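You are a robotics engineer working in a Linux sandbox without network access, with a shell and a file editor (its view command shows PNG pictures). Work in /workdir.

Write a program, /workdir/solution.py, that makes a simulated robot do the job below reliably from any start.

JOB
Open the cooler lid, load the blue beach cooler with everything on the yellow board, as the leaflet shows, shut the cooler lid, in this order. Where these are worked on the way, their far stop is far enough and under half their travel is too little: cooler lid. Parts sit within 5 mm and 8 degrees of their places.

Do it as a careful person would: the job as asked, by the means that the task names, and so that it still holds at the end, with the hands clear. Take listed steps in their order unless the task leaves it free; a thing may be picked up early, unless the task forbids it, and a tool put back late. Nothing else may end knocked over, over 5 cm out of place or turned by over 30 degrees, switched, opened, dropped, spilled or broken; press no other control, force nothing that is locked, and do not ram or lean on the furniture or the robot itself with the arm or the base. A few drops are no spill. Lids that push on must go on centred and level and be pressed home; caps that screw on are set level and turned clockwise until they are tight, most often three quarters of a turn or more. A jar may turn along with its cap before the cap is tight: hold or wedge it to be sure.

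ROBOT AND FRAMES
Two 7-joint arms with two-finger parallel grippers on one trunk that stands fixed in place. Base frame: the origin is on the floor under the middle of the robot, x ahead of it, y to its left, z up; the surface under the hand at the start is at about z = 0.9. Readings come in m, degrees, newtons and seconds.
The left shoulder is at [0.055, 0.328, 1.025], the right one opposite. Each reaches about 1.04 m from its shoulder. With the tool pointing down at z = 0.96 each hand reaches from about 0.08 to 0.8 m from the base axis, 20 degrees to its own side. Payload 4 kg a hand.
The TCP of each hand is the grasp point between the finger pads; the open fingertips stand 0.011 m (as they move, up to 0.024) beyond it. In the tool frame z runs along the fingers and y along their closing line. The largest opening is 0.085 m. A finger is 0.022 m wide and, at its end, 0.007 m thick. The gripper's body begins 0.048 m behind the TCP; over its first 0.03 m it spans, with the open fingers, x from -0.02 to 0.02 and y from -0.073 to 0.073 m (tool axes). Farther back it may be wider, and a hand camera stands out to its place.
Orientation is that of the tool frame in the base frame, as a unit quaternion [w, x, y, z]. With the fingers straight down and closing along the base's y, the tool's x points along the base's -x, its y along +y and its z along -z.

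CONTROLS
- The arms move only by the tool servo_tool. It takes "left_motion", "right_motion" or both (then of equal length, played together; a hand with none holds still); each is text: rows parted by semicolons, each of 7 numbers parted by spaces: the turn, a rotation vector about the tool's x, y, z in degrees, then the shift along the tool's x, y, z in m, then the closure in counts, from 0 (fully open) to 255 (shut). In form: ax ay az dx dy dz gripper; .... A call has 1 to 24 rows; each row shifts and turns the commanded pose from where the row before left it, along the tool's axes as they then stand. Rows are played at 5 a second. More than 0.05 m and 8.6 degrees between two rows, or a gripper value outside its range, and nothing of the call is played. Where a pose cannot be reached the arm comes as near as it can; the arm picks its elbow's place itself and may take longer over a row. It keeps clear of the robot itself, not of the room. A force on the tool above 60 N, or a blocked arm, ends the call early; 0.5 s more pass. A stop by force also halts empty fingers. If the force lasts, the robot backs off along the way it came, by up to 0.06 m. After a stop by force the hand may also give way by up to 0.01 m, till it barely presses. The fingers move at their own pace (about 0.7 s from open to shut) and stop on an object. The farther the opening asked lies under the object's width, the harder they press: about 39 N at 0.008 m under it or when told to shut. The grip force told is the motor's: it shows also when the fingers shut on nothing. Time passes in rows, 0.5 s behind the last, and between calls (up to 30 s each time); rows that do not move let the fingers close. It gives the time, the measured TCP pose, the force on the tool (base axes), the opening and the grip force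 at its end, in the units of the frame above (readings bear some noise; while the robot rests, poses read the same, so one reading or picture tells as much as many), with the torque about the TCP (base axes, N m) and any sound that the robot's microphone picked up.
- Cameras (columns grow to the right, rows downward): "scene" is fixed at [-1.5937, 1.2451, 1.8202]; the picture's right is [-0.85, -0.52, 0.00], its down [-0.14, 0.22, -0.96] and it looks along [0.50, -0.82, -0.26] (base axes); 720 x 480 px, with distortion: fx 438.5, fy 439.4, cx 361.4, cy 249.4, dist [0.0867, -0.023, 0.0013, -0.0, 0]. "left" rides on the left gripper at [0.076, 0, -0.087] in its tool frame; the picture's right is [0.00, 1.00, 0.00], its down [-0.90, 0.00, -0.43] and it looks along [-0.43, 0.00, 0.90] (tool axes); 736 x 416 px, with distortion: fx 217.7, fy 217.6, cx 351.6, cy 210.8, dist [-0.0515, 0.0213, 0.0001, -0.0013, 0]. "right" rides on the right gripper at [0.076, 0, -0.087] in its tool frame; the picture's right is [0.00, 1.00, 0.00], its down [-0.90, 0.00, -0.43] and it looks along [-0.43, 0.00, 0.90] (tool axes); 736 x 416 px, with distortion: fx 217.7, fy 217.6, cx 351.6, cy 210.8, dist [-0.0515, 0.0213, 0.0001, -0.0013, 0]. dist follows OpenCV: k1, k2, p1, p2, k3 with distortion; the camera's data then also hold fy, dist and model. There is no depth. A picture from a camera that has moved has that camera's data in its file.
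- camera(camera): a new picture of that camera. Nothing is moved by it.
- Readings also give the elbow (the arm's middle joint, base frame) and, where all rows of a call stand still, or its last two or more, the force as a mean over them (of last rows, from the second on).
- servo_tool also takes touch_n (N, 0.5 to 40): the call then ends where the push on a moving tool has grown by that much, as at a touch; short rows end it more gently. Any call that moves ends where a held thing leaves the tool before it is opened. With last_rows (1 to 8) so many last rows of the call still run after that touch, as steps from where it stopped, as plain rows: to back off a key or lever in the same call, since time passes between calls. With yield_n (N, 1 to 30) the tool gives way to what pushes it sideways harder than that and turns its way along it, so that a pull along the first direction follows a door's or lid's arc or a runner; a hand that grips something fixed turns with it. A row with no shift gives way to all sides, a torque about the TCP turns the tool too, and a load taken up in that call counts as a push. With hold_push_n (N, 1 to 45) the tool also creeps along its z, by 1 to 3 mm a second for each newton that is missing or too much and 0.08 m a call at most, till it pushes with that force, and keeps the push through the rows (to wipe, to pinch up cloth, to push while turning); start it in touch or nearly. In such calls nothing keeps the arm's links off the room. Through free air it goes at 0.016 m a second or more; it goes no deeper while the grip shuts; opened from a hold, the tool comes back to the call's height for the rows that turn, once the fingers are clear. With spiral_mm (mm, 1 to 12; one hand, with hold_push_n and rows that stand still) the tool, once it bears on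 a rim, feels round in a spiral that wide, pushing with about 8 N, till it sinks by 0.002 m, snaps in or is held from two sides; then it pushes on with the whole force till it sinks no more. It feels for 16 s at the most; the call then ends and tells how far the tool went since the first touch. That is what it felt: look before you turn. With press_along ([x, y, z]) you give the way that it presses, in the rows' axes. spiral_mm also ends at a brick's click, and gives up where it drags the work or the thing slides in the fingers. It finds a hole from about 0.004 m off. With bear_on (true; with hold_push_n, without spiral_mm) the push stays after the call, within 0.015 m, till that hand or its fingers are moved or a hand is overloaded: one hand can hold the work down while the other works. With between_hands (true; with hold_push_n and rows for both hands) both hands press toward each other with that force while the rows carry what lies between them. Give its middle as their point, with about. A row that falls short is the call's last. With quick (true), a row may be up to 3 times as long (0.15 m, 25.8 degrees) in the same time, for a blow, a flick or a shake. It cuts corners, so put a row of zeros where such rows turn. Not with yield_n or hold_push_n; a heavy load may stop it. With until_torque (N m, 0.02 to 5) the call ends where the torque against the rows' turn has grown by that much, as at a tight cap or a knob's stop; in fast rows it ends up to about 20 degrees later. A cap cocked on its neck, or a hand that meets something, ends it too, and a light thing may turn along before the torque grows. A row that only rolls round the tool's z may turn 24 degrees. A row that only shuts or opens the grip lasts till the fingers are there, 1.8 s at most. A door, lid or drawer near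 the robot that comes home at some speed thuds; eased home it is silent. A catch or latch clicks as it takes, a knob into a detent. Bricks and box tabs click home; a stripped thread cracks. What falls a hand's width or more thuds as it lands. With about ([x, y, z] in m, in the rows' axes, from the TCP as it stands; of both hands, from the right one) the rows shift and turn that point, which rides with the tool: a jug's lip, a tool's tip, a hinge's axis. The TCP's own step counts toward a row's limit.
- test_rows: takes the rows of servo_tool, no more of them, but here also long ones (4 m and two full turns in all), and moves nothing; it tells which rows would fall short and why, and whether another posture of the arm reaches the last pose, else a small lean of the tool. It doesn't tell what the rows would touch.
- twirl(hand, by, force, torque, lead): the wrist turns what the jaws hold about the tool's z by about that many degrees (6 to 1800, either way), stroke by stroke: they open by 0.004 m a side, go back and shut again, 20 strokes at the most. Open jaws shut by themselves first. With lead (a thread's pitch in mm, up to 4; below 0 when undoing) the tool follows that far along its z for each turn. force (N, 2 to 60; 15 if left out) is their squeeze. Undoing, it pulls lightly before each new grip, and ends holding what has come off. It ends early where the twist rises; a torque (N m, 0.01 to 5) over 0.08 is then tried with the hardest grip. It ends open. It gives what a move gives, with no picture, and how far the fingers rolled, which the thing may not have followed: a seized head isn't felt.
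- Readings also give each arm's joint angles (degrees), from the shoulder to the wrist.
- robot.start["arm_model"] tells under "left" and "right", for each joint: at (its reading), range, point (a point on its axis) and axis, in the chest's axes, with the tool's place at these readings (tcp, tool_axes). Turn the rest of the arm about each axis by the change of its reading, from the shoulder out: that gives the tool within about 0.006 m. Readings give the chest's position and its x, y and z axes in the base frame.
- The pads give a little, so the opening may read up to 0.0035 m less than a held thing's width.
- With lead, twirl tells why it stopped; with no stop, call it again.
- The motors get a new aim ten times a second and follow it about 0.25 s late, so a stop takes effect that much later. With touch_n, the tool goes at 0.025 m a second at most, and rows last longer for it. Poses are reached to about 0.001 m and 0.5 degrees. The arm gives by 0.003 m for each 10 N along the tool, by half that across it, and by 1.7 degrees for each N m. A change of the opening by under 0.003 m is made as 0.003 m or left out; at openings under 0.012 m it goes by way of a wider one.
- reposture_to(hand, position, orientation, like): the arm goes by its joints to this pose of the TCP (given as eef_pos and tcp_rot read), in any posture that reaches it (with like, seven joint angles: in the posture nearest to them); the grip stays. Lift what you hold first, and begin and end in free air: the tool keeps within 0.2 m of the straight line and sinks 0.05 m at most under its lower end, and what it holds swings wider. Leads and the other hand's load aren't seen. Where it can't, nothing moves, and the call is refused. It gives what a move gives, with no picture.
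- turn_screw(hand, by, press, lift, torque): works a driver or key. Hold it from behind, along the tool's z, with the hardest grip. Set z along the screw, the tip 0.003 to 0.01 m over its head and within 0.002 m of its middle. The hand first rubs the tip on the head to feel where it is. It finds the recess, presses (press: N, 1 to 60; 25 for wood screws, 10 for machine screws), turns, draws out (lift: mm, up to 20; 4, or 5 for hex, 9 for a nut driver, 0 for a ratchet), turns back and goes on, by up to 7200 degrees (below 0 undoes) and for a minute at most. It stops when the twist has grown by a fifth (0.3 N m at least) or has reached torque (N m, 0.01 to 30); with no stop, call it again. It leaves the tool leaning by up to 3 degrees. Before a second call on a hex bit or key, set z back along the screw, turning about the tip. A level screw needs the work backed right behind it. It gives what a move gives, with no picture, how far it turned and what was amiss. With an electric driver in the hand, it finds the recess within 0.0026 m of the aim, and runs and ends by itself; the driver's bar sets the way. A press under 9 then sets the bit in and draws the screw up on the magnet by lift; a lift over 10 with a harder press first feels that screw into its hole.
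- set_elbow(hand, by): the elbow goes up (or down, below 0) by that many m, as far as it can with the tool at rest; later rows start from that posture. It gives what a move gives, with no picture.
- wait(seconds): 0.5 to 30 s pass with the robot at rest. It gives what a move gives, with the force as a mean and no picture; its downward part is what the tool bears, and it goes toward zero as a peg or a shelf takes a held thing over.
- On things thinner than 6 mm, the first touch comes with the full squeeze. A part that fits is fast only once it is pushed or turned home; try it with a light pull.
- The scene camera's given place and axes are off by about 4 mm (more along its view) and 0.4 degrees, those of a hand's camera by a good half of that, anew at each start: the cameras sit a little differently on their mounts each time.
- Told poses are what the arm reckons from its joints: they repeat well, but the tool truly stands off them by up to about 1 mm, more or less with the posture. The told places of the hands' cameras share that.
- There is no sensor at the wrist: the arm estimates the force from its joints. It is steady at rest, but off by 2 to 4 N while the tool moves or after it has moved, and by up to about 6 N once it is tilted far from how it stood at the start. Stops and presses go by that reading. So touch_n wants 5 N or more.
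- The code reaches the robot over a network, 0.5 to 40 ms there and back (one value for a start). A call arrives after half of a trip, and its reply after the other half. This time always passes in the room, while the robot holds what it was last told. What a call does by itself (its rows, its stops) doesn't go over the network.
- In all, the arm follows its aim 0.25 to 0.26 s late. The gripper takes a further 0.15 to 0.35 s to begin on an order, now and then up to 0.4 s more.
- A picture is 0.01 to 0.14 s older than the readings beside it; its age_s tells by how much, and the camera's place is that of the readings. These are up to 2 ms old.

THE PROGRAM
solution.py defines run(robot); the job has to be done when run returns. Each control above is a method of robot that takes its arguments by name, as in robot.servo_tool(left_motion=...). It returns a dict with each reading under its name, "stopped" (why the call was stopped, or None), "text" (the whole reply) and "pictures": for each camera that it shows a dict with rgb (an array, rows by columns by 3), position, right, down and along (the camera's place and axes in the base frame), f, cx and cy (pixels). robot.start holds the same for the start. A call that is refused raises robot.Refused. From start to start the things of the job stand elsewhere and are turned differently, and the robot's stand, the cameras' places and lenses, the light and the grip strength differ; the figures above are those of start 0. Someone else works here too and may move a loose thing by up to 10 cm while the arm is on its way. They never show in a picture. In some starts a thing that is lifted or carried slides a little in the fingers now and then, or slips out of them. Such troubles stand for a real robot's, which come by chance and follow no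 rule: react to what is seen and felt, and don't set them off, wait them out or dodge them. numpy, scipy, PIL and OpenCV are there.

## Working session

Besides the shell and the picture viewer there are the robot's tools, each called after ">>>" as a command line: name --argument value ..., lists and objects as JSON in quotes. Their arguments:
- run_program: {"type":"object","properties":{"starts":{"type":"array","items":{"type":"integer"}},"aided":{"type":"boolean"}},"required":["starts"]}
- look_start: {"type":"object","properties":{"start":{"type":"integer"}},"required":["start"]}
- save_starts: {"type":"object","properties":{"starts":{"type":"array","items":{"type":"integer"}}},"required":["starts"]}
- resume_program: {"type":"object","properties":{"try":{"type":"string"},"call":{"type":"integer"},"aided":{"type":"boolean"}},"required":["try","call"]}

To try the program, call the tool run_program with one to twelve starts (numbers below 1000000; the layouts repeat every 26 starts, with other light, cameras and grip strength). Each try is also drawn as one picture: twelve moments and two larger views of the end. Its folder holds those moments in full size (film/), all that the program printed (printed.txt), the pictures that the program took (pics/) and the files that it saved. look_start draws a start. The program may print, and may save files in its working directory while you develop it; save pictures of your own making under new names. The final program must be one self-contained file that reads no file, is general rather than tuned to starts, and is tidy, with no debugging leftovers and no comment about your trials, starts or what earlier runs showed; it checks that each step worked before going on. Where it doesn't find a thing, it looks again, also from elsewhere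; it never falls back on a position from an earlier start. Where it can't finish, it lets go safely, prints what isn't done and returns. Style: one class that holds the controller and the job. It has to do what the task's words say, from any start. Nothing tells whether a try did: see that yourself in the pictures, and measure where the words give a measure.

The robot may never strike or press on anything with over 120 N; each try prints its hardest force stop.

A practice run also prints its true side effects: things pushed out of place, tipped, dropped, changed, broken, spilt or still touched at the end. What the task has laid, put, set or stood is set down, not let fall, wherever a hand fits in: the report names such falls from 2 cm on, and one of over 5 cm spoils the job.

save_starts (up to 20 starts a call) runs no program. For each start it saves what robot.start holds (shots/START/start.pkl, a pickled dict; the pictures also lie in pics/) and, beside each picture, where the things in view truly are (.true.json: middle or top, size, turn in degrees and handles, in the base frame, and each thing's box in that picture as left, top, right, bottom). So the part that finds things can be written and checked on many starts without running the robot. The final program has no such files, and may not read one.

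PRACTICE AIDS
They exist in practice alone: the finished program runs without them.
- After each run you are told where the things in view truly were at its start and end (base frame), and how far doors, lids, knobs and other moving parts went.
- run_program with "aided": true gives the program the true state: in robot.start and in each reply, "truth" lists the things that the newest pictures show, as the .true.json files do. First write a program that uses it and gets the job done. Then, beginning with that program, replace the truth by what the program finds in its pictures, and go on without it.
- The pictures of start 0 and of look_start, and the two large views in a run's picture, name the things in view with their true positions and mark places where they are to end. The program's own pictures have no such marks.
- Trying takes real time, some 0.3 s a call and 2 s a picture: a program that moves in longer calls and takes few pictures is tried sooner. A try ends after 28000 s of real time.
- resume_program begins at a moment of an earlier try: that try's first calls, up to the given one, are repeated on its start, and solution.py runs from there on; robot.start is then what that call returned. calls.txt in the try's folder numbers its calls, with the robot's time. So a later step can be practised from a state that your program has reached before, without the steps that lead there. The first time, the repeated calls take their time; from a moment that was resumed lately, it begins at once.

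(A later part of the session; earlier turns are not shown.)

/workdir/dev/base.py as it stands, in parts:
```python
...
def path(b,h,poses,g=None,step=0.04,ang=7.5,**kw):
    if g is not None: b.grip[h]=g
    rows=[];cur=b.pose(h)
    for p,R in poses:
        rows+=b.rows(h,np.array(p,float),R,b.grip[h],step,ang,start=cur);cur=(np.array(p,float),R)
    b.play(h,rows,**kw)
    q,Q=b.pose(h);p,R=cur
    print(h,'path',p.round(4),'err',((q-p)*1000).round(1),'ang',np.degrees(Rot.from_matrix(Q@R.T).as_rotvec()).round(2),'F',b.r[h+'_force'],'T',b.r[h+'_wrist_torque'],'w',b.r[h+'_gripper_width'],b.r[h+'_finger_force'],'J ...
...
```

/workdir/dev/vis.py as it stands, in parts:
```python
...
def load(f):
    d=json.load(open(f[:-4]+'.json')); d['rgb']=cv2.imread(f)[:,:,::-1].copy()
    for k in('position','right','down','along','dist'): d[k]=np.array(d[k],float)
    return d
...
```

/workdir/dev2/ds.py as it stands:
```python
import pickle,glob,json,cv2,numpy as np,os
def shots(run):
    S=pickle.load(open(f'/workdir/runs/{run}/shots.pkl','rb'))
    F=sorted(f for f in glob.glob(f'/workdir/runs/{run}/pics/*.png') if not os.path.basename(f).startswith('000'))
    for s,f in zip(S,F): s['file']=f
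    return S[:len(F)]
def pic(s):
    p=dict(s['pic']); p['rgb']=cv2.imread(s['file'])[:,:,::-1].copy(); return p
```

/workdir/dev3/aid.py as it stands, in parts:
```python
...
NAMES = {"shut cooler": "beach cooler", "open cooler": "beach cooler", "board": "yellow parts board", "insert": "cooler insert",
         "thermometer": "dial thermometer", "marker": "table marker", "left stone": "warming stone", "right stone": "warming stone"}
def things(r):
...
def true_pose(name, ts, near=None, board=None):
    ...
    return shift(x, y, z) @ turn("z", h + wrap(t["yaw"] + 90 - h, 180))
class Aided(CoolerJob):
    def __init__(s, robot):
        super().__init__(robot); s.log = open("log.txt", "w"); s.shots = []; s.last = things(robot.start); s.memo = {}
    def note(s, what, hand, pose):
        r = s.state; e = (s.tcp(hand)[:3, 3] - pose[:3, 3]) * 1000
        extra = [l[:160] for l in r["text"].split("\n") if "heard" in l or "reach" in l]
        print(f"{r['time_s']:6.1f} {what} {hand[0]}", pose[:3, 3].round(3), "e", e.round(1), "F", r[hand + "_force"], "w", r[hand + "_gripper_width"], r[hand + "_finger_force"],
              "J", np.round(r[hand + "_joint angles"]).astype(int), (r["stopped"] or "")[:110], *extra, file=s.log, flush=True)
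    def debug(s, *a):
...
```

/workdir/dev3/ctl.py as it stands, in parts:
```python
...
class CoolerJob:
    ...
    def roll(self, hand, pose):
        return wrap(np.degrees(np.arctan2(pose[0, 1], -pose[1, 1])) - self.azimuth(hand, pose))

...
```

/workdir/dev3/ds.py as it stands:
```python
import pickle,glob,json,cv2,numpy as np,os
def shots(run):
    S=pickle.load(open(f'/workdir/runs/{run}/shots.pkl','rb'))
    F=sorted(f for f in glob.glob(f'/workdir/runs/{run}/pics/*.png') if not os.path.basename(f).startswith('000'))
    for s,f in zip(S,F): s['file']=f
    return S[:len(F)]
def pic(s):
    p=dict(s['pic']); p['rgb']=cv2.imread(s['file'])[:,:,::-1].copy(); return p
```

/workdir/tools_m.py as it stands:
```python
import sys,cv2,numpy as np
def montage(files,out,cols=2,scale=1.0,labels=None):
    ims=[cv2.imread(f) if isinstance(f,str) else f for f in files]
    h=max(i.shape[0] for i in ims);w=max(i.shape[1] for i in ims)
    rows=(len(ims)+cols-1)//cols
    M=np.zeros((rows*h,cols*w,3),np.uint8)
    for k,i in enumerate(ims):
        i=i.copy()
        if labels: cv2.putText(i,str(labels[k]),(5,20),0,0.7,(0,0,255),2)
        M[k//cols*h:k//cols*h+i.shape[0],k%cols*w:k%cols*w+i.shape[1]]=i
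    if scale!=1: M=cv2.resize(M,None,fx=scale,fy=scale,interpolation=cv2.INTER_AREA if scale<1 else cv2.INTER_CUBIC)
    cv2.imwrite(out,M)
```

View /workdir/v/a.png

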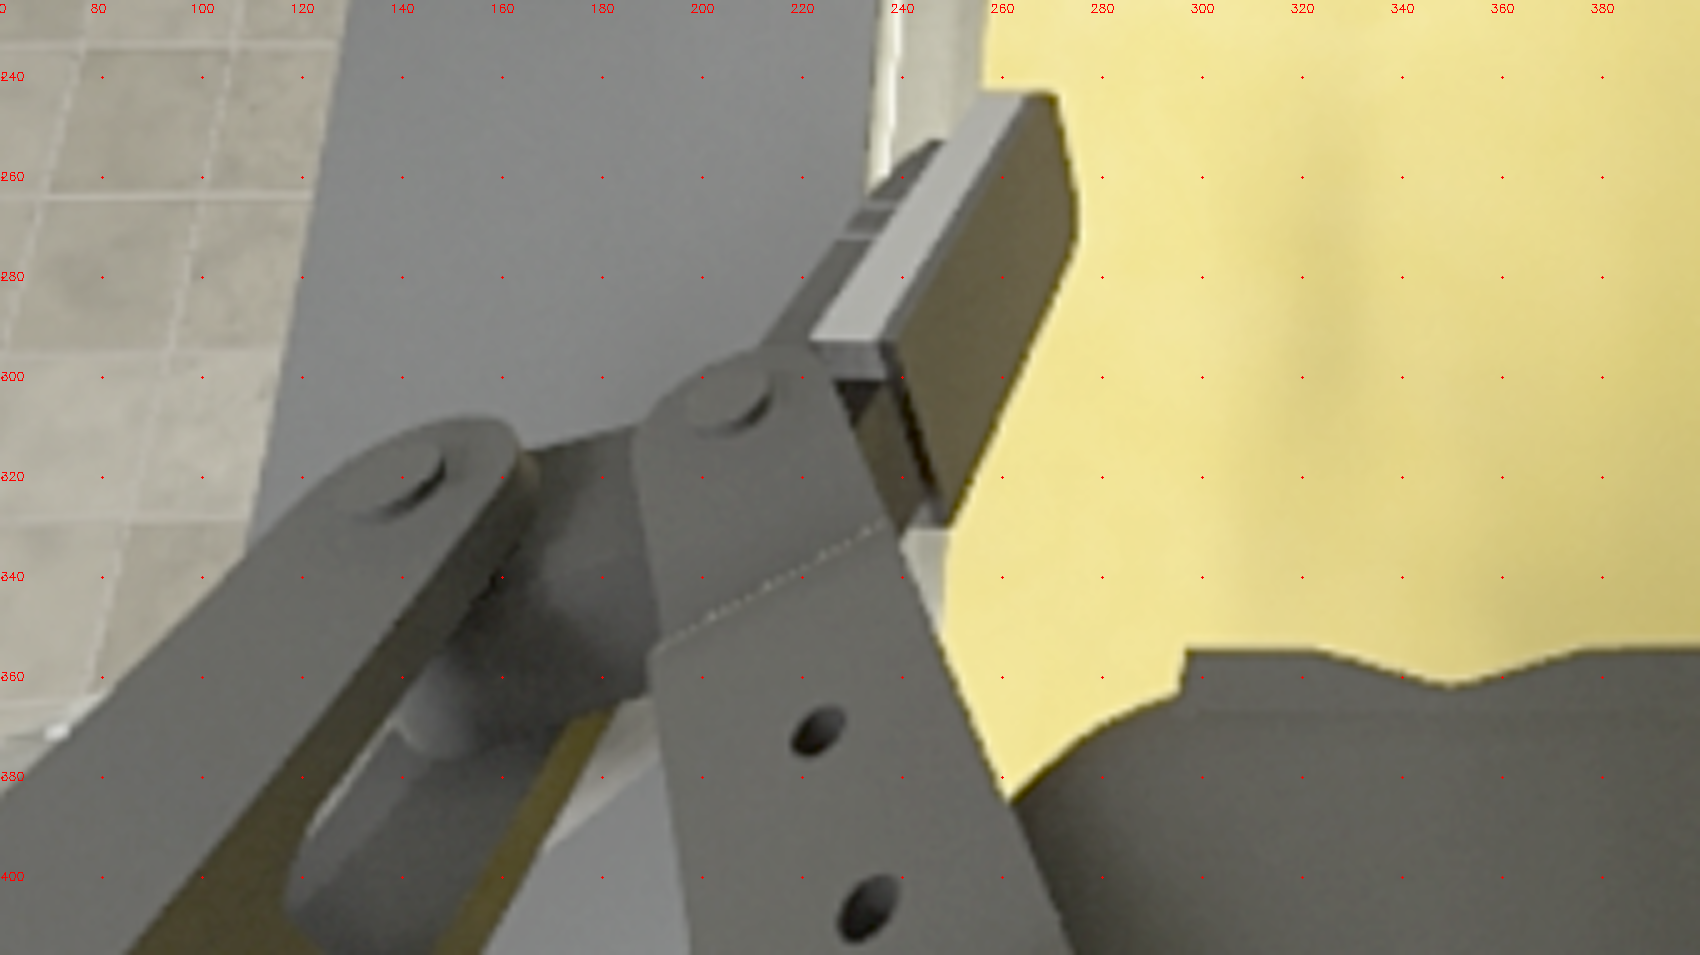

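```bash
cd /workdir; mkdir -p src; cat > src/geo.py <<'EOF'
import cv2
import numpy as np
from scipy.spatial.transform import Rotation

COUNTER = 0.900
BOARD = COUNTER + 0.012
RIM = COUNTER + 0.165
FLOOR = COUNTER + 0.018
OPENING = 0.0852


def shift(x=0.0, y=0.0, z=0.0):
    pose = np.eye(4)
    pose[:3, 3] = x, y, z
    return pose


def turn(axis, degrees):
    pose = np.eye(4)
    pose[:3, :3] = Rotation.from_euler(axis, degrees, degrees=True).as_matrix()
    return pose


def nudge(change):
    """The pose of a shift (m) and a rotation vector (radians), given as six numbers."""
    pose = shift(*change[:3])
    pose[:3, :3] = Rotation.from_rotvec(change[3:]).as_matrix()
    return pose


def offset(pose):
    return np.r_[pose[:3, 3], Rotation.from_matrix(pose[:3, :3]).as_rotvec()]


def tool(yaw=0.0, pitch=0.0, spin=0.0):
    """Fingers down with the camera ahead, then pitched up, turned to a heading and spun about the fingers."""
    return turn("z", yaw) @ turn("y", -pitch) @ turn("x", 180) @ turn("z", spin)


def place(pose, points):
    return np.asarray(points) @ pose[:3, :3].T + pose[:3, 3]


def inv(pose):
    return np.linalg.inv(pose)


def heading(pose):
    return np.degrees(np.arctan2(pose[1, 0], pose[0, 0]))


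def wrap(angle, period=360.0):
    return (angle + period / 2) % period - period / 2


def gap(a, b):
    change = offset(inv(a) @ b)
    return np.linalg.norm(change[:3]), np.degrees(np.linalg.norm(change[3:]))


def blend(a, b, share):
    return a @ nudge(share * offset(inv(a) @ b))


def at_height(pose, z):
    return shift(z=z - pose[2, 3]) @ pose


def unit(vectors):
    return vectors / (np.linalg.norm(vectors, axis=-1, keepdims=True) + 1e-12)


def fingertip(width):
    """How far the fingertips stand beyond the grasp point at this opening."""
    return 0.011 + 0.93 * (np.sqrt(0.05715 ** 2 - (0.0376 - (OPENING - width) / 2) ** 2) - 0.043)
EOF
python3 - <<'EOF'
import sys; sys.path[:0]=['dev3','src']
from ds import *; from geo import *
np.set_printoptions(precision=5,suppress=True,linewidth=150)
S=shots('018_start10')
print({k:v for k,v in S[5]['pic'].items() if k in('position','right','down','along')}, S[5]['tcp'][:3,3])
M=[]
for s in S:
    p=s['pic']; C=shift(*p['position']); C[:3,:3]=Rotation.from_matrix(np.array([p['right'],p['down'],p['along']]).T).as_matrix()
    M.append(offset(inv(turn('y',-25.5)@turn('z',90))@inv(shift(0.076,0,-0.087))@inv(s['tcp'])@C))
M=np.array(M); print(M.mean(0),M.std(0))
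import pickle
r=pickle.load(open('shots/0/start.pkl','rb')); print(r['right_tcp_rot'],r['right_eef_pos'],r['pictures']['right']['along'], r.keys())
EOF
```

```text
{'position': array([ 0.2995, -0.4473,  1.2715]), 'right': array([ 0.0076, -1.    , -0.0006]), 'down': array([-0.9823, -0.0077,  0.1874]), 'along': array([-0.1874, -0.0009, -0.9823])} [ 0.2496 -0.4476  1.1677]
[-0.00007  0.00067 -0.00039 -0.00097 -0.00019 -0.00175] [0.00041 0.00052 0.00024 0.00182 0.00162 0.00095]
[0.001, 0.001, 1.0, 0.001] [0.3745, -0.3359, 1.1297] [ 0.4322 -0.0001 -0.9019] dict_keys(['stopped', 'text', 'time_s', 'left_eef_pos', 'left_tcp_rot', 'left_force', 'left_wrist_torque', 'left_gripper_width', 'left_finger_force', 'left_joint angles', 'left_elbow', 'right_eef_pos', 'right_tcp_rot', 'right_force', 'right_wrist_torque', 'right_gripper_width', 'right_finger_force', 'right_joint angles', 'right_elbow', 'chest position', 'chest axes', 'pictures', 'arm_model'])
```

```bash
cd /workdir; python3 - <<'EOF'
import sys; sys.path[:0]=['dev3','src']
from ds import *; from geo import *
np.set_printoptions(precision=5,suppress=True,linewidth=150)
M=[]
for S in list(range(28))+[52]:
    r=pickle.load(open(f'shots/{S}/start.pkl','rb'))
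    for h in('left','right'):
        p=r['pictures'][h]; C=shift(*p['position']); C[:3,:3]=Rotation.from_matrix(np.array([p['right'],p['down'],p['along']]).T).as_matrix()
        w,x,y,z=r[h+'_tcp_rot']; T=shift(*r[h+'_eef_pos']); T[:3,:3]=Rotation.from_quat([x,y,z,w]).as_matrix()
        X=inv(T)@C
        M.append(np.r_[X[:3,3],np.degrees(offset(inv(turn('y',-25.5)@turn('z',90))@X)[3:])])
M=np.array(M); print(M[::2].mean(0),M[::2].std(0)); print(M[1::2].mean(0),M[1::2].std(0))
EOF
head -c 1500 runs/018_start10/calls.txt | cut -c1-250
```

```text
[ 0.07562  0.00017 -0.08743  0.03318  0.0075  -0.01997] [0.00044 0.00058 0.00019 0.0642  0.06223 0.06847]
[ 0.07582  0.00017 -0.08749  0.01439  0.00853 -0.01377] [0.00062 0.00053 0.00014 0.0664  0.0604  0.06   ]
1 2.6 s servo_tool
2 11.8 s reposture_to
3 13.3 s servo_tool
4 21.8 s reposture_to
5 22.9 s servo_tool
6 24.2 s servo_tool
7 24.2 s camera
8 25.3 s servo_tool
9 25.3 s camera
10 26.4 s servo_tool
11 26.4 s camera
12 27.9 s servo_tool
13 29.6 s servo_tool
14 35.0 s servo_tool
15 37.7 s servo_tool
16 38.8 s servo_tool
17 41.0 s servo_tool
18 41.0 s camera
19 42.9 s servo_tool
20 49.8 s reposture_to
21 51.7 s servo_tool
22 51.7 s camera
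23 54.4 s servo_tool
24 54.4 s camera
25 57.1 s servo_tool
26 57.1 s camera
27 58.6 s servo_tool
28 58.6 s camera
29 59.8 s servo_tool
30 59.8 s camera
31 61.2 s servo_tool
32 63.5 s servo_tool
33 64.8 s servo_tool
34 65.9 s servo_tool
35 67.4 s servo_tool
36 69.1 s servo_tool
37 69.1 s camera
38 71.8 s servo_tool
39 71.8 s camera
40 72.8 s servo_tool
41 76.1 s servo_tool
42 81.4 s servo_tool
43 82.3 s servo_tool
44 83.8 s servo_tool
45 85.7 s servo_tool
46 87.2 s servo_tool
47 87.2 s camera
48 89.9 s servo_tool
49 89.9 s camera
50 93.7 s servo_tool
51 93.7 s camera
52 94.9 s servo_tool
53 97.2 s servo_tool
54 98.3 s servo_tool
55 99.8 s servo_tool
56 101.5 s servo_tool
57 101.5 s camera
58 104.6 s servo_tool
59 106.7 s servo_tool
60 106.7 s camera
61 109.0 s servo_tool
62 110.8 s servo_tool
63 112.0 s servo_tool
64 113.2 s servo_tool
65 116.9 s servo_tool
66 118.2 s servo_tool
67 118.2 s camera
68 120.8 s servo_tool
69 120.8 s camera
70 124.8 s servo_tool
71 124.8 s camera
72 126.1 s servo_tool
73 128.2 s servo_tool
74 129.8 s servo_tool
75 131.
```

```bash
cd /workdir; cat > src/eye.py <<'EOF'


CAMERA = shift(0.0757, 0, -0.0875) @ turn("y", -25.5) @ turn("z", 90)


class Shape:
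    """A rigid thing made of convex prisms: their edges are looked for, their faces hide what lies behind."""

    def __init__(self):
        self.ends, self.sides = np.zeros((0, 2, 3)), np.zeros((0, 2, 3))
        self.sharp, self.owner, self.solids = np.zeros(0, bool), np.zeros(0, int), []

    def edges(self, a, b, one, other, sharp, owner=-1):
        a, b, one, other = np.broadcast_arrays(a, b, one, other)
        self.ends = np.concatenate([self.ends, np.stack([a, b], 1)])
        self.sides = np.concatenate([self.sides, np.stack([one, other], 1)])
        self.sharp = np.r_[self.sharp, np.broadcast_to(sharp, len(a))]
        self.owner = np.r_[self.owner, np.full(len(a), owner)]
        return self

    def drawn(self, outline, z, frame=np.eye(4)):
        ring = place(frame, np.c_[outline, np.full(len(outline), z)])
        return self.edges(ring, np.roll(ring, -1, 0), frame[:3, 2], frame[:3, 2], True)

    def prism(self, outline, low, high, frame=np.eye(4), seen=True, hides=True):
        bottom, top = (place(frame, np.c_[outline, np.full(len(outline), z)]) for z in (low, high))
        up = frame[:3, 2]
        walls = unit(np.cross(np.roll(top, -1, 0) - top, up))
        owner = len(self.solids) if hides else -1
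        if seen:
            self.edges(top, np.roll(top, -1, 0), walls, up, True, owner)
            self.edges(bottom, np.roll(bottom, -1, 0), walls, -up, True, owner)
            before = np.roll(walls, 1, 0)
            self.edges(bottom, top, walls, before, (walls * before).sum(1) < 0.5, owner)
        if hides:
            normals = np.r_[walls, [up, -up]]
            self.solids.append((normals, (normals * np.r_[top, top[:1], bottom[:1]]).sum(1) + 0.0002))
        return self

    def box(self, x, y, z, **options):
        return self.prism([(x[0], y[0]), (x[1], y[0]), (x[1], y[1]), (x[0], y[1])], *z, **options)

    def covers(self, eye, points, owners=None):
        """Which points lie behind or inside a solid, seen from the eye (all in the shape's frame)."""
        hidden = np.zeros(len(points), bool)
        for index, (normals, levels) in enumerate(self.solids):
            height = points @ normals.T - levels
            climb = normals @ eye - levels - height
            with np.errstate(divide="ignore", invalid="ignore"):
                cut = -height / climb
            enter = np.where(climb < 0, cut, 0).max(1, initial=0)
            leave = np.where(climb >= 0, cut, 1).min(1, initial=1)
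            hidden |= (enter < leave) & (owners != index)
        return hidden

    def outline(self, eye, pitch):
        """Points along the edges that show from the eye, their directions, and the outward side of silhouettes."""
        facing = (self.sides * (eye - self.ends[:, :1])).sum(2) > 0
        rim = facing[:, 0] != facing[:, 1]
        chosen = np.flatnonzero(rim | (self.sharp & facing[:, 0]))
        a, b = self.ends[chosen, 0], self.ends[chosen, 1]
        rays = a - eye
        extent = np.cumsum(np.linalg.norm(np.cross(b - a, unit(rays)), axis=1) / np.linalg.norm((a + b) / 2 - eye, axis=1))
        marks = np.arange(pitch / 2, extent[-1], pitch) if len(extent) else np.zeros(0)
        edge = np.searchsorted(extent, marks)
        start = np.r_[0, extent][edge]
        points = a[edge] + (b - a)[edge] * ((marks - start) / (extent[edge] - start))[:, None]
        keep = ~self.covers(eye, points, self.owner[chosen][edge])
        outward = self.sides[chosen].sum(1) * rim[chosen, None]
        return points[keep], unit(b - a)[edge[keep]], outward[edge[keep]]


def circle(radius, x=0.0, y=0.0, count=24):
    angles = np.arange(count) * 2 * np.pi / count
    return np.c_[x + radius * np.cos(angles), y + radius * np.sin(angles)]


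def rounded(x, y, radius):
    quarter = circle(radius, x - radius, y - radius, 16)[:5]
    return np.concatenate([quarter, quarter[::-1] * [-1, 1], -quarter, quarter[::-1] * [1, -1]])


class View:
    """A picture of a hand's camera, with the means to compare shapes with it."""

    def __init__(self, picture, mount, opening):
        self.pose = shift(*picture["position"])
        axes = np.array([picture["right"], picture["down"], picture["along"]]).T
        self.pose[:3, :3] = Rotation.from_matrix(axes).as_matrix()
        self.tool = self.pose @ inv(CAMERA)
        self.pose = self.pose @ mount
        self.focal = np.array([picture["f"], picture.get("fy", picture["f"])])
        self.centre = np.array([picture["cx"], picture["cy"]])
        self.lens = np.array(picture.get("dist", np.zeros(5)), float)
        self.rgb = cv2.GaussianBlur(picture["rgb"].astype(np.float32), (0, 0), 0.6)
        dx, dy = (cv2.Sobel(self.rgb, cv2.CV_32F, *order, scale=1 / 8) for order in ((1, 0), (0, 1)))
        xx, yy, xy = (dx * dx).mean(2), (dy * dy).mean(2), (dx * dy).mean(2)
        energy = xx + yy
        self.grain = np.dstack([xx - yy, 2 * xy]) / (0.5 * (energy + cv2.dilate(energy, np.ones((3, 3)))) + 6)[..., None]
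        self.free = np.ones(energy.shape, np.float32)
        self.free[[0, 1, -2, -1]] = self.free[:, [0, 1, -2, -1]] = 0
        if opening is not None:
            share = np.clip(opening / OPENING, 0, 1)
            half = share * FINGERS[0] + (1 - share) * FINGERS[1]
            outline = self.project(place(self.tool, np.r_[half, half[::-1] * [1, -1, 1]]))
            cv2.fillPoly(self.free, [outline.round().astype(np.int32)], 0)
            self.free = cv2.erode(self.free, np.ones((7, 7)))

    def project(self, points):
        local = (points - self.pose[:3, 3]) @ self.pose[:3, :3]
        depth = np.maximum(local[..., 2], 1e-3)
        x, y = np.clip(local[..., 0] / depth, -3, 3), np.clip(local[..., 1] / depth, -3, 3)
        k1, k2, p1, p2, k3 = self.lens
        r = x * x + y * y
        gain = 1 + r * (k1 + r * (k2 + r * k3))
        bent = x * gain + 2 * p1 * x * y + p2 * (r + 2 * x * x), y * gain + p1 * (r + 2 * y * y) + 2 * p2 * x * y
        return np.stack(bent, -1) * self.focal + self.centre

    def read(self, image, pixels):
        grid = pixels.astype(np.float32).reshape(-1, pixels.shape[-2], 2)
        values = cv2.remap(image, grid, None, cv2.INTER_LINEAR)
        return values.reshape(pixels.shape[:-1] + image.shape[2:])

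    def normals(self, points, along):
        ahead = unit(self.project(points + 0.0005 * along) - self.project(points))
        return ahead[:, ::-1] * [1, -1]

    def outline(self, shape, pose, pitch, others=()):
        """The shape's edge points that this picture can show, in the base frame, and their normals in the picture."""
        eye = self.pose[:3, 3]
        points, along, outward = shape.outline(place(inv(pose), eye), pitch / self.focal[0])
        points, along, outward = place(pose, points), along @ pose[:3, :3].T, outward @ pose[:3, :3].T
        keep = self.read(self.free, self.project(points)) > 0.9 if len(points) else np.zeros(0, bool)
        for other, where in others:
            keep &= ~other.covers(place(inv(where), eye), place(inv(where), points))
        return points[keep], self.normals(points[keep], along[keep])

    def nearest_edges(self, pixels, normals, reach):
        """How far along each normal the nearest good edge of that direction lies, and how good it is."""
        steps = np.arange(-reach - 1, reach + 1.01, 0.5)
        lines = pixels[:, None] + steps[:, None] * normals[:, None]
        aside = normals[:, None, ::-1] * [1, -1]
        profile = sum(self.read(self.rgb, lines + k * aside) for k in (-1, 0, 1)) / 3
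        slope = np.linalg.norm(profile[:, 2:] - profile[:, :-2], axis=2)
        before, here, after = slope[:, :-2], slope[:, 1:-1], slope[:, 2:]
        doubled = np.c_[normals[:, 0] ** 2 - normals[:, 1] ** 2, 2 * normals[:, 0] * normals[:, 1]]
        agreement = (self.read(self.grain, lines[:, 2:-2]) * doubled[:, None]).sum(2)
        quality = np.where((here >= before) & (here > after), np.clip(agreement, 0, 1), 0)
        merit = quality * here ** 0.3 * np.exp(-(steps[2:-2] / reach) ** 2)
        rows, best = np.arange(len(pixels)), merit.argmax(1)
        a, b, c = before[rows, best], here[rows, best], after[rows, best]
        fraction = np.clip(0.25 * (a - c) / np.minimum(a - 2 * b + c, -1e-6), -0.25, 0.25)
        return steps[2:-2][best] + fraction, quality[rows, best]
EOF
cat > dev3/fing.py <<'EOF'
import sys; sys.path[:0]=['dev3']
from ds import *
exec(open('src/geo.py').read()+open('src/eye.py').read())
from scipy.optimize import least_squares
np.set_printoptions(precision=4,suppress=True,linewidth=150)
def back(v,uv,x):
    K=np.array([[v.focal[0],0,v.centre[0]],[0,v.focal[1],v.centre[1]],[0,0,1]])
    n=cv2.undistortPointsIter(np.array(uv,float).reshape(-1,1,2),K,v.lens,None,None,(3,50,1e-10)).reshape(-1,2)
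    d=np.c_[n,np.ones(len(n))]@CAMERA[:3,:3].T
    return CAMERA[:3,3]+d*((np.array(x)-CAMERA[0,3])/d[:,0])[:,None]
# pixel a, pixel b, x at a, x at b, fixed depth
SEG=[((258,243),(268,243),.011,.011,1),((271.7,247),(274.7,266),.008,-.008,1),((273,277),(251,326),-.011,-.011,1),
     ((262,247),(238,289),.011,.011,1),((245,257),(224,289),.011,.011,1),((225,292.6),(234,293),.011,.011,1),
     ((242,336),(259,380),.0195,.0195,0),((25,415),(122,324),.0145,.0145,0),((299,354.5),(321,354.5),-.018,-.018,0),((327,355.5),(346,361),-.018,-.018,0),
     ((167,314.7),(185,310.3),.007,.007,0)]
EOF
python3 - <<'EOF'
exec(open('dev3/fing.py').read())
# mean open-hand pictures, one per run and hand
out=[]
for run in sorted(glob.glob('runs/01[3678]_*')):
    run=run[5:]
    if not os.path.exists(f'runs/{run}/shots.pkl'): continue
    S=shots(run)
    for h in('left','right'):
        L=[s for s in S if s['hand']==h and s['width']>0.0845]
        if len(L)<3: continue
        out.append((run,h,[s['file'] for s in L],L[0]['pic']))
print(len(out),[(o[0][4:],o[1][0],len(o[2])) for o in out])
pickle.dump(out,open('dev3/open.pkl','wb'))
ims=[]
for o in out[::3][:6]:
    im=np.mean([cv2.imread(f) for f in o[2]],0)[225:]
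    ims.append(np.clip(255*(im/255.)**0.6,0,255).astype(np.uint8))
from tools_m import montage
montage(ims,'v/a.png',2)
EOF
```

```text
23 [('start14', 'r', 49), ('start3', 'r', 15), ('start7', 'r', 7), ('start0', 'r', 35), ('start3', 'r', 40), ('start6', 'r', 40), ('start7', 'l', 5), ('start7', 'r', 36), ('start10', 'r', 41), ('start11', 'l', 5), ('start11', 'r', 38), ('start12', 'l', 5), ('start12', 'r', 42), ('start13', 'l', 5), ('start13', 'r', 38), ('start15', 'r', 41), ('start2', 'l', 8), ('start2', 'r', 37), ('start4', 'r', 33), ('start5', 'l', 5), ('start5', 'r', 33), ('start8', 'r', 12), ('start9', 'r', 45)]
```

View /workdir/v/a.png

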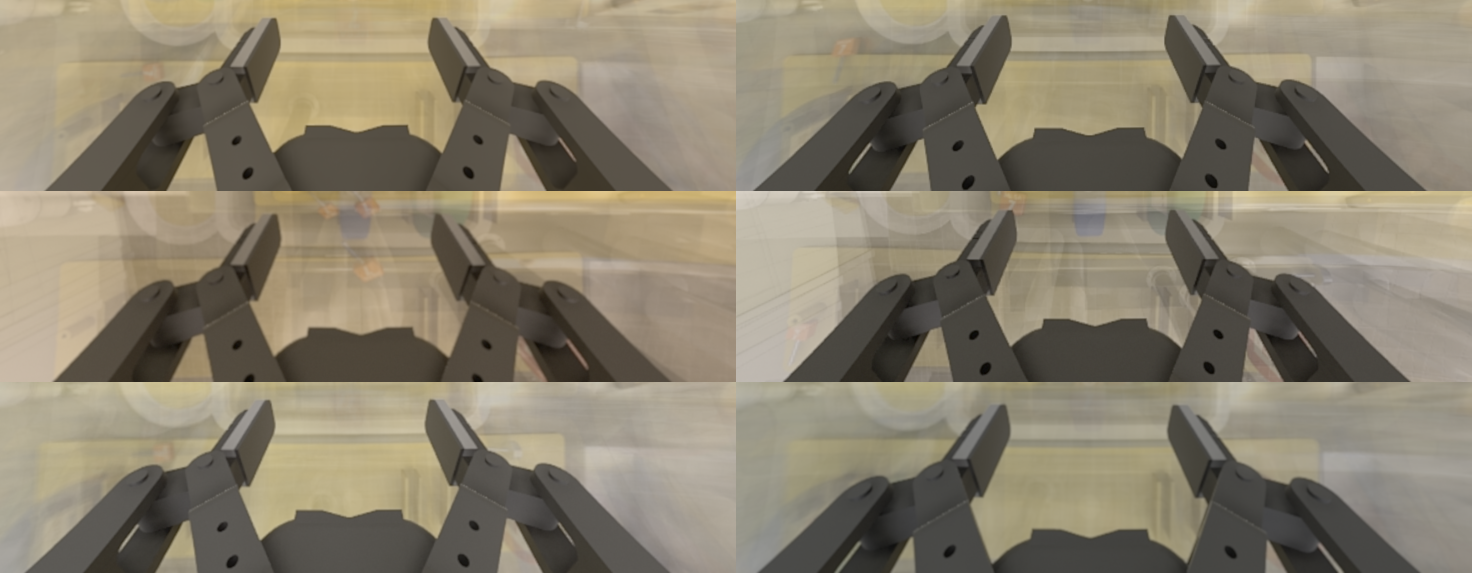

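```bash
cd /workdir; cat >> src/eye.py <<'EOF'


def lattice(x=0.0, y=0.0, z=0.0, step=0.002):
    axes = [np.arange(-int(half / step), int(half / step) + 1) * step for half in (x, y, z)]
    return np.stack(np.meshgrid(*axes), -1).reshape(-1, 3)


def search(views, shape, poses, shifts, others=(), pitch=5, blur=1.0):
    """For each pose, the shift (base axes) at which the pictures' edges run most like the shape's; best first."""
    fields = [cv2.GaussianBlur(view.grain * view.free[..., None], (0, 0), blur) for view in views]
    found = []
    for pose in poses:
        total, count = np.zeros(len(shifts)), 12
        for view, field in zip(views, fields):
            points, normals = view.outline(shape, pose, pitch, others)
            if len(points):
                doubled = np.c_[normals[:, 0] ** 2 - normals[:, 1] ** 2, 2 * normals[:, 0] * normals[:, 1]]
                pixels = view.project((points + shifts[:, None]).astype(np.float32))
                total += (view.read(field, pixels) * doubled).sum((1, 2))
                count += len(points)
        found.append((total.max() / count, shift(*shifts[total.argmax()]) @ pose))
    return sorted(found, key=lambda item: -item[0])


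def fit(views, shape, guess, spread, others=(), reaches=(3, 2, 1.5, 1.5)):
    """Draws a shape onto the pictures' edges. The spread (mm and degrees, own axes) says how far it may go.

    Gives the pose and the share of the shape's visible edges that the pictures bear out."""
    scale = np.asarray(spread) * np.repeat([0.001, np.pi / 180], 3)
    change, support = np.zeros(6), 0.0
    for reach in reaches:
        pose = guess @ nudge(change * scale)
        slopes, misses, qualities = [], [], []
        for view in views:
            points, normals = view.outline(shape, pose, 2.5, others)
            if len(points):
                pixels, local = view.project(points), place(inv(pose), points)
                moved = [view.project(place(guess @ nudge((change + 1e-3 * axis) * scale), local)) for axis in np.eye(6)]
                slopes.append(((np.array(moved) - pixels) * normals).sum(2).T / 1e-3)
                miss, quality = view.nearest_edges(pixels, normals, reach)
                misses.append(miss)
                qualities.append(quality)
        if sum(map(len, misses)) < 12:
            return guess, 0.0
        slopes, misses, qualities = map(np.concatenate, (slopes, misses, qualities))
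        step = np.zeros(6)
        for width in (reach, reach / 2, reach / 3, reach / 3):
            weights = qualities / (1 + ((misses - slopes @ step) / width) ** 2) ** 2
            step = np.linalg.solve(slopes.T * weights @ slopes + np.eye(6), slopes.T @ (weights * misses) - change)
        change += step
        support = np.mean(np.minimum(qualities / 0.5, 1) / (1 + (misses - slopes @ step) ** 4))
    return guess @ nudge(change * scale), support
EOF
cat >> dev3/fing.py <<'EOF'
def mk(P):
    P=np.concatenate([P,P*[1,-1,1]]); return Shape().edges(P[:,0],P[:,1],[1.,0,0],[1.,0,0],True)
def cal(v,shape):
    g=search([v],shape,[v.tool],lattice(.007,.007,.007,.001),blur=1.5)[0][1]
    T,q=fit([v],shape,g,[3,3,3,.5,.5,.5],reaches=(4,3,2,1.5,1.5))
    return inv(v.tool)@T,q
def views():
    V=[]
    for run,h,F,p in pickle.load(open('dev3/open.pkl','rb')):
        p=dict(p); p['rgb']=np.mean([cv2.imread(f)[:,:,::-1] for f in F],0)
        V.append((run,h,View(p,np.eye(4),None)))
    return V
EOF
python3 - <<'EOF'
exec(open('dev3/fing.py').read())
V=views(); v0=V[0][2]
P=np.array([back(v0,[a,b],[xa,xb]) for a,b,xa,xb,_ in SEG])
print(P.reshape(-1,6))
for it in range(3):
    shape=mk(P); R=[cal(v,shape) for _,_,v in V]
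    obs=[]
    t=np.linspace(0.03,0.97,12)[:,None]
    def pts(P):
        Q=np.concatenate([P,P*[1,-1,1]]); return (Q[:,:1]*(1-t)+Q[:,1:]*t).reshape(-1,3),np.repeat(unit(Q[:,1]-Q[:,0]),len(t),0)
    for (run,h,v),(X,q) in zip(V,R):
        p,a=pts(P); T=v.tool@X; w=place(T,p); n=v.normals(w,a@T[:3,:3].T); px=v.project(w)
        m,ql=v.nearest_edges(px,n,2); ok=(px[:,1]<411)&(px[:,0]>4)&(ql>0.4)
        obs.append((px+m[:,None]*n,n,ok))
    def unpack(x): return P+x[:P.size].reshape(P.shape)*1e-3,x[P.size:].reshape(-1,6)*np.repeat([1e-3,np.pi/180],3)
    fixed=np.array([s[4] for s in SEG],bool)
    X0=np.array([[s[2],s[3]] for s in SEG])
    def res(x):
        Q,M=unpack(x); p,_=pts(Q); r=[]
        for (run,h,v),m,(px,n,ok) in zip(V,M,obs):
            r.append((((v.project(place(v.tool@nudge(m),p))-px)*n).sum(1))[ok])
        al=unit(P[:,1]-P[:,0])[:,None]
        return np.r_[np.concatenate(r),((Q[:,:,0]-X0)*np.where(fixed,3000,100)[:,None]).ravel(),(((Q-P)*al).sum(2)*1000).ravel(),(M/np.repeat([2e-3,0.003],3)*0.3).ravel(),M.mean(0)/np.repeat([.3e-3,0.0005],3)*3]
    x0=np.r_[np.zeros(P.size),np.concatenate([offset(X)/np.repeat([1e-3,np.pi/180],3) for X,q in R])]
    s=least_squares(res,x0,loss='soft_l1',f_scale=0.3,max_nfev=8); P,M=unpack(s.x)
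    print('rms',np.median(abs(res(s.x)[:3000]))*1.48,np.round([q for X,q in R],2))
print(P.reshape(-1,6)); print((M/np.repeat([1e-3,np.pi/180],3)).std(0))
pickle.dump((P,{(r,h):nudge(m) for (r,h,v),m in zip(V,M)}),open('dev3/fing.pkl','wb'))
EOF
```

```text
[[ 0.011  -0.0496  0.0085  0.011  -0.0443  0.0085]
 [ 0.008  -0.043   0.0092 -0.008  -0.045   0.0128]
 [-0.011  -0.0446  0.0069 -0.011  -0.0445 -0.0242]
 [ 0.011  -0.0461  0.0048  0.011  -0.0451 -0.0241]
 [ 0.011  -0.0513 -0.0036  0.011  -0.0507 -0.0242]
 [ 0.011  -0.0493 -0.026   0.011  -0.0457 -0.0262]
 [ 0.0195 -0.03   -0.0495  0.0195 -0.0213 -0.0602]
 [ 0.0145 -0.0709 -0.0624  0.0145 -0.0725 -0.0424]
 [-0.018  -0.0222 -0.0323 -0.018  -0.0129 -0.0322]
 [-0.018  -0.0103 -0.0326 -0.018  -0.0022 -0.0348]
 [ 0.007  -0.0685 -0.0332  0.007  -0.0631 -0.0312]]
rms 0.6501294513822061 [0.62 0.57 0.66 0.7  0.57 0.74 0.74 0.67 0.7  0.67 0.59 0.58 0.69 0.73 0.62 0.63 0.65 0.69 0.62 0.66 0.63 0.66 0.65]
rms 0.516501668279154 [0.95 0.86 0.97 1.   0.86 0.97 0.85 0.98 0.99 0.97 0.86 0.87 0.99 0.85 0.85 0.86 0.85 0.98 0.86 0.85 0.86 0.98 0.96]
rms 0.7457812194753892 [0.97 0.86 0.97 0.98 0.86 0.95 0.84 0.98 0.99 0.97 0.85 0.86 0.99 0.85 0.84 0.86 0.85 0.97 0.85 0.85 0.85 0.98 0.97]
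[[ 0.011  -0.0496  0.0085  0.011  -0.0443  0.0085]
 [ 0.008  -0.043   0.0112 -0.008  -0.0436  0.0127]
 [-0.011  -0.0434  0.0068 -0.011  -0.0433 -0.0242]
 [ 0.011  -0.0449  0.0048  0.011  -0.0449 -0.0241]
 [ 0.011  -0.0502 -0.0036  0.011  -0.0501 -0.0242]
 [ 0.0109 -0.0494 -0.0259  0.0109 -0.0457 -0.0258]
 [ 0.0156 -0.0297 -0.0492  0.0157 -0.0207 -0.0597]
 [ 0.0135 -0.0708 -0.062   0.0132 -0.0737 -0.0422]
 [-0.0153 -0.0222 -0.033  -0.015  -0.0129 -0.0333]
 [-0.0145 -0.0106 -0.0337 -0.0145 -0.0025 -0.0359]
 [ 0.0067 -0.0687 -0.0327  0.0063 -0.0635 -0.0303]]
[1.5159 1.4251 3.2409 0.1119 0.1769 0.1328]
```

```bash
cd /workdir; cat > dev3/fing2.py <<'EOF'
exec(open('dev3/fing.py').read())
V=views(); v0=V[0][2]
U=np.array([[[*a,xa],[*b,xb]] for a,b,xa,xb,_ in SEG],float); U[8:10,:,2]=0.03
fixed=np.array([s[4] for s in SEG],bool)
toP=lambda U: back(v0,U[:,:,:2].reshape(-1,2),U[:,:,2].ravel()).reshape(-1,2,3)
t=np.linspace(0.03,0.97,12)[:,None]; SC=np.repeat([1e-3,np.pi/180],3)
def pts(P):
    Q=np.concatenate([P,P*[1,-1,1]]); return (Q[:,:1]*(1-t)+Q[:,1:]*t).reshape(-1,3),np.repeat(unit(Q[:,1]-Q[:,0]),len(t),0)
for it in range(5):
    P=toP(U); shape=mk(P); R=[cal(v,shape) for _,_,v in V]; obs=[]
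    for (run,h,v),(X,q) in zip(V,R):
        p,a=pts(P); T=v.tool@X; w=place(T,p); n=v.normals(w,a@T[:3,:3].T); px=v.project(w)
        m,ql=v.nearest_edges(px,n,4 if it<2 else 2); ok=(px[:,1]<411)&(px[:,0]>4)&(ql>0.3)
        obs.append((px+m[:,None]*n,n,ok))
    N=unit(U[:,1,:2]-U[:,0,:2])[:,::-1]*[1,-1]; k=len(U)
    def unpack(x):
        W=U.copy(); W[:,:,:2]+=x[:2*k].reshape(k,2,1)*N[:,None]; W[:,:,2]+=(x[2*k:3*k]*~fixed)[:,None]*1e-3
        return W,x[3*k:].reshape(-1,6)*SC
    def res(x):
        W,M=unpack(x); p,_=pts(toP(W)); r=[]
        for (run,h,v),m,(px,n,ok) in zip(V,M,obs):
            r.append((((v.project(place(v.tool@nudge(m),p))-px)*n).sum(1))[ok])
        return np.r_[np.concatenate(r),x[2*k:3*k]*0.05,(M/np.repeat([2e-3,0.003],3)*0.2).ravel(),M.mean(0)/np.repeat([.3e-3,0.0005],3)*1]
    x0=np.r_[np.zeros(3*k),np.concatenate([offset(X)/SC for X,q in R])]
    s=least_squares(res,x0,loss='soft_l1',f_scale=0.3,max_nfev=15); U,M=unpack(s.x)
    print('rms',round(np.median(abs(res(s.x)[:3000]))*1.48,3),np.round([q for X,q in R],2))
P=toP(U); print(P.reshape(-1,6)); print((M/SC).std(0),(M/SC).mean(0))
pickle.dump((P,{(r,h):nudge(m) for (r,h,v),m in zip(V,M)}),open('dev3/fing.pkl','wb'))
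EOF
python3 dev3/fing2.py
```

```text
rms 0.711 [0.7  0.57 0.71 0.74 0.58 0.74 0.76 0.71 0.71 0.73 0.62 0.56 0.73 0.73 0.71 0.77 0.73 0.71 0.63 0.74 0.64 0.7  0.71]
rms 2.022 [1.   0.99 0.99 0.99 0.99 1.   0.98 0.99 0.99 0.99 0.99 0.99 0.99 0.98 0.96 0.98 0.99 0.99 1.   0.98 0.99 0.99 1.  ]
rms 0.315 [0.99 0.99 0.98 0.99 0.99 0.99 0.97 0.99 0.99 0.97 0.98 0.99 0.99 0.97 0.98 0.99 0.98 0.98 0.99 0.96 0.98 0.98 1.  ]
rms 0.142 [0.99 0.98 0.98 0.99 0.99 1.   0.97 0.98 0.99 0.98 0.98 0.98 0.98 0.99 0.98 0.99 0.98 0.99 0.99 0.95 0.99 0.99 0.99]
rms 0.14 [0.99 0.98 0.98 0.99 0.99 1.   0.97 0.98 0.99 0.98 0.98 0.98 0.98 0.99 0.98 0.98 0.98 0.99 0.99 0.94 0.99 0.99 0.99]
[[ 0.011  -0.0494  0.0079  0.011  -0.044   0.0078]
 [ 0.008  -0.0421  0.0095 -0.008  -0.0437  0.0132]
 [-0.011  -0.0431  0.0061 -0.011  -0.043  -0.0248]
 [ 0.011  -0.0445  0.0036  0.011  -0.0445 -0.0244]
 [ 0.011  -0.0498 -0.0047  0.011  -0.0497 -0.0248]
 [ 0.011  -0.0493 -0.0262  0.011  -0.0457 -0.0261]
 [ 0.016  -0.0314 -0.0469  0.016  -0.0218 -0.0582]
 [ 0.0128 -0.0709 -0.0625  0.0128 -0.0736 -0.0417]
 [ 0.0095 -0.0158 -0.048   0.0095 -0.0091 -0.048 ]
 [ 0.0091 -0.0072 -0.048   0.0091 -0.0015 -0.0496]
 [ 0.0066 -0.0688 -0.0329  0.0066 -0.0634 -0.031 ]]
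[1.4828 1.4085 3.2015 0.1124 0.146  0.1271] [ 0.019   0.2573  0.0133  0.1635 -0.      0.0603]
```

```bash
cd /workdir; cat > src/shapes.py <<'EOF'


FINGERS = np.array([[[0.011, 0, -0.048], [0.011, -0.026, -0.048], [-0.011, -0.043, -0.027], [-0.011, -0.043, 0.012], [0.011, -0.042, 0.010],
                     [0.011, -0.056, 0.008], [0.013, -0.076, -0.034], [0.013, -0.076, -0.075], [0.013, 0, -0.095]],
                    [[0.011, 0, 0.023], [0.011, 0, 0.023], [0.011, 0, 0.023], [0.011, 0, 0.023], [0.011, 0, 0.023],
                     [0.011, -0.014, 0.021], [0.013, -0.035, -0.021], [0.013, -0.068, -0.07], [0.013, 0, -0.095]]])
ON_EDGE = turn("x", 90)


def cooler_shape(shut):
    shape = Shape().prism(rounded(0.104, 0.144, 0.025), RIM - 0.035, RIM, hides=shut)
    if shut:
        shape.prism(rounded(0.104, 0.144, 0.025), RIM + 0.001, RIM + 0.022)
        return shape.box((-0.124, -0.104), (-0.04, 0.04), (RIM + 0.010, RIM + 0.018))
    shape.drawn(rounded(0.085, 0.125, 0.015), RIM)
    for side in (1, -1):
        shape.box(sorted((0.086 * side, 0.103 * side)), (-0.13, 0.13), (COUNTER, RIM - 0.001), seen=False)
        shape.box((-0.09, 0.09), sorted((0.126 * side, 0.143 * side)), (COUNTER, RIM - 0.001), seen=False)
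    return shape


def board_shape():
    shape = Shape().prism(rounded(0.105, 0.46, 0.012), COUNTER, BOARD)
    for side in (1, -1):
        for y in (0.168, 0.190, 0.238, 0.272, 0.318, 0.352):
            shape.box((-0.05, 0.05), (y * side - 0.002, y * side + 0.002), (BOARD, BOARD + 0.032))
        shape.prism(circle(0.0085, 0, 0.41 * side, 12), BOARD, BOARD + 0.032)
    return shape


def insert_shape():
    shape = Shape().box((-0.0825, 0.0825), (-0.1225, 0.1225), (0, 0.004)).box((-0.016, 0.016), (-0.005, 0.005), (0.02, 0.122))
    for side in (1, -1):
        shape.box(sorted((0.0595 * side, 0.0625 * side)), (-0.1225, 0.1225), (0.004, 0.055))
        for y, half in ((0.016, 0.0015), (0.057, 0.0035), (0.0985, 0.0015), (0.121, 0.0015)):
            shape.box((-0.0595, 0.0595), (y * side - half, y * side + half), (0.004, 0.055))
        shape.prism(circle(0.0085, 0.048 * side, 0, 12), 0.02, 0.096).drawn(circle(0.004, 0.048 * side, 0, 12), 0.096)
    return shape


def stone_shape():
    return Shape().box((-0.057, 0.057), (-0.007, 0.007), (0, 0.082)).box((-0.016, 0.016), (-0.012, 0.012), (0.082, 0.106))


def pack_shape():
    angles = np.linspace(-1.0, np.pi + 1.0, 28)
    return Shape().prism(np.c_[0.0575 * np.cos(angles), 0.0485 + 0.0575 * np.sin(angles)], -0.013, 0.013, ON_EDGE)


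def thermometer_shape():
    return Shape().prism(circle(0.016), 0, 0.014).prism(circle(0.003, count=12), -0.044, 0)


def marker_shape():
    return Shape().box((-0.006, 0.006), (-0.015, 0.015), (0, 0.026)).prism(circle(0.003, count=12), -0.046, 0)
EOF
cat > dev3/ev.py <<'EOF'
import sys,time; sys.path[:0]=['/workdir/dev3','/workdir']
from ds import *
from tools_m import montage
exec(open('/workdir/src/geo.py').read()+open('/workdir/src/eye.py').read()+open('/workdir/src/shapes.py').read())
np.set_printoptions(precision=4,suppress=True,linewidth=170)
PINS = {"thermometer": dict(stem=0.044), "marker": dict(stem=0.046)}
_a=open('/workdir/dev3/aid.py').read(); exec(_a[:_a.index('class Aided')])
FP,FM=pickle.load(open('/workdir/dev3/fing.pkl','rb'))
SC=np.repeat([1e-3,np.pi/180],3)
BIAS=np.eye(4)
if os.path.exists('/workdir/dev3/bias.npy'): BIAS=nudge(np.load('/workdir/dev3/bias.npy'))
def mount(run,h): return inv(CAMERA)@BIAS@inv(FM[run,h])@CAMERA
RUNS=sorted({r for r,h in FM if h=='right' and not r.startswith('013')})
def sel(name,tags,runs=None):
    for run in runs or RUNS:
        for s in shots(run):
            if name in s['name'] and any(s['tag']==t or (t.endswith('*') and s['tag'].startswith(t[:-1])) for t in tags) and (run,s['hand']) in FM:
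                s['run']=run; yield s
def view(s): return View(pic(s),mount(s['run'],s['hand']),s['width'])
def overlay(v,items,size=None,k=4,gamma=1.0,others=(),centre=None):
    P=np.concatenate([v.project(v.outline(sh,T,2.5,others)[0]) for sh,T in items])
    if centre is None: centre=(P.min(0)+P.max(0))/2 if len(P) else (352,208)
    if size is None: size=np.ptp(P,axis=0)+30
    o=np.round(np.array(centre)-np.array(size)/2).astype(int); w,h=map(int,size)
    M=np.array([[k,0,-o[0]*k+(k-1)/2],[0,k,-o[1]*k+(k-1)/2]],float)
    im=cv2.warpAffine(np.clip(255*(np.maximum(v.rgb,0)/255)**gamma,0,255).astype(np.uint8)[:,:,::-1].copy(),M,(w*k,h*k),flags=cv2.INTER_CUBIC)
    for p in P:
        x,y=np.round(M@[*p,1]).astype(int)
        if 0<=y<h*k-1 and 0<=x<w*k-1: im[y:y+2,x:x+2]=(255,0,255)
    return im
EOF
python3 - <<'EOF'
exec(open('dev3/ev.py').read())
R=['018_start10']
ims=[]
s=next(sel('shut cooler',['near'],R)); v=view(s); ims.append(overlay(v,[(cooler_shape(True),true_pose('shut cooler',s['truth']))],(400,260),2))
s=next(sel('open cooler',['mid'],R)); v=view(s); ims.append(overlay(v,[(cooler_shape(False),true_pose('shut cooler',s['truth']))],(400,260),2))
s=next(sel('insert',['near'],R)); v=view(s); ims.append(overlay(v,[(insert_shape(),true_pose('insert',s['truth']))],(266,173),3,0.6))
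s=next(sel('insert',['held'],R)); v=view(s); ims.append(overlay(v,[(insert_shape(),true_pose('insert',s['truth']))],(400,260),2,0.6))
s=next(sel('green',['near'],R)); v=view(s); ims.append(overlay(v,[(board_shape(),true_pose('board',s['truth'])),(pack_shape(),true_pose('green pack',s['truth']))],(266,173),3,centre=(352,170)))
s=next(sel('left stone',['near'],R)); v=view(s); ims.append(overlay(v,[(stone_shape(),true_pose('left stone',s['truth'])),(pack_shape(),true_pose('green pack',s['truth']))],(200,130),4,centre=(352,200)))
montage(ims,'v/a.png',2)
EOF
```

```text
(no output)
```

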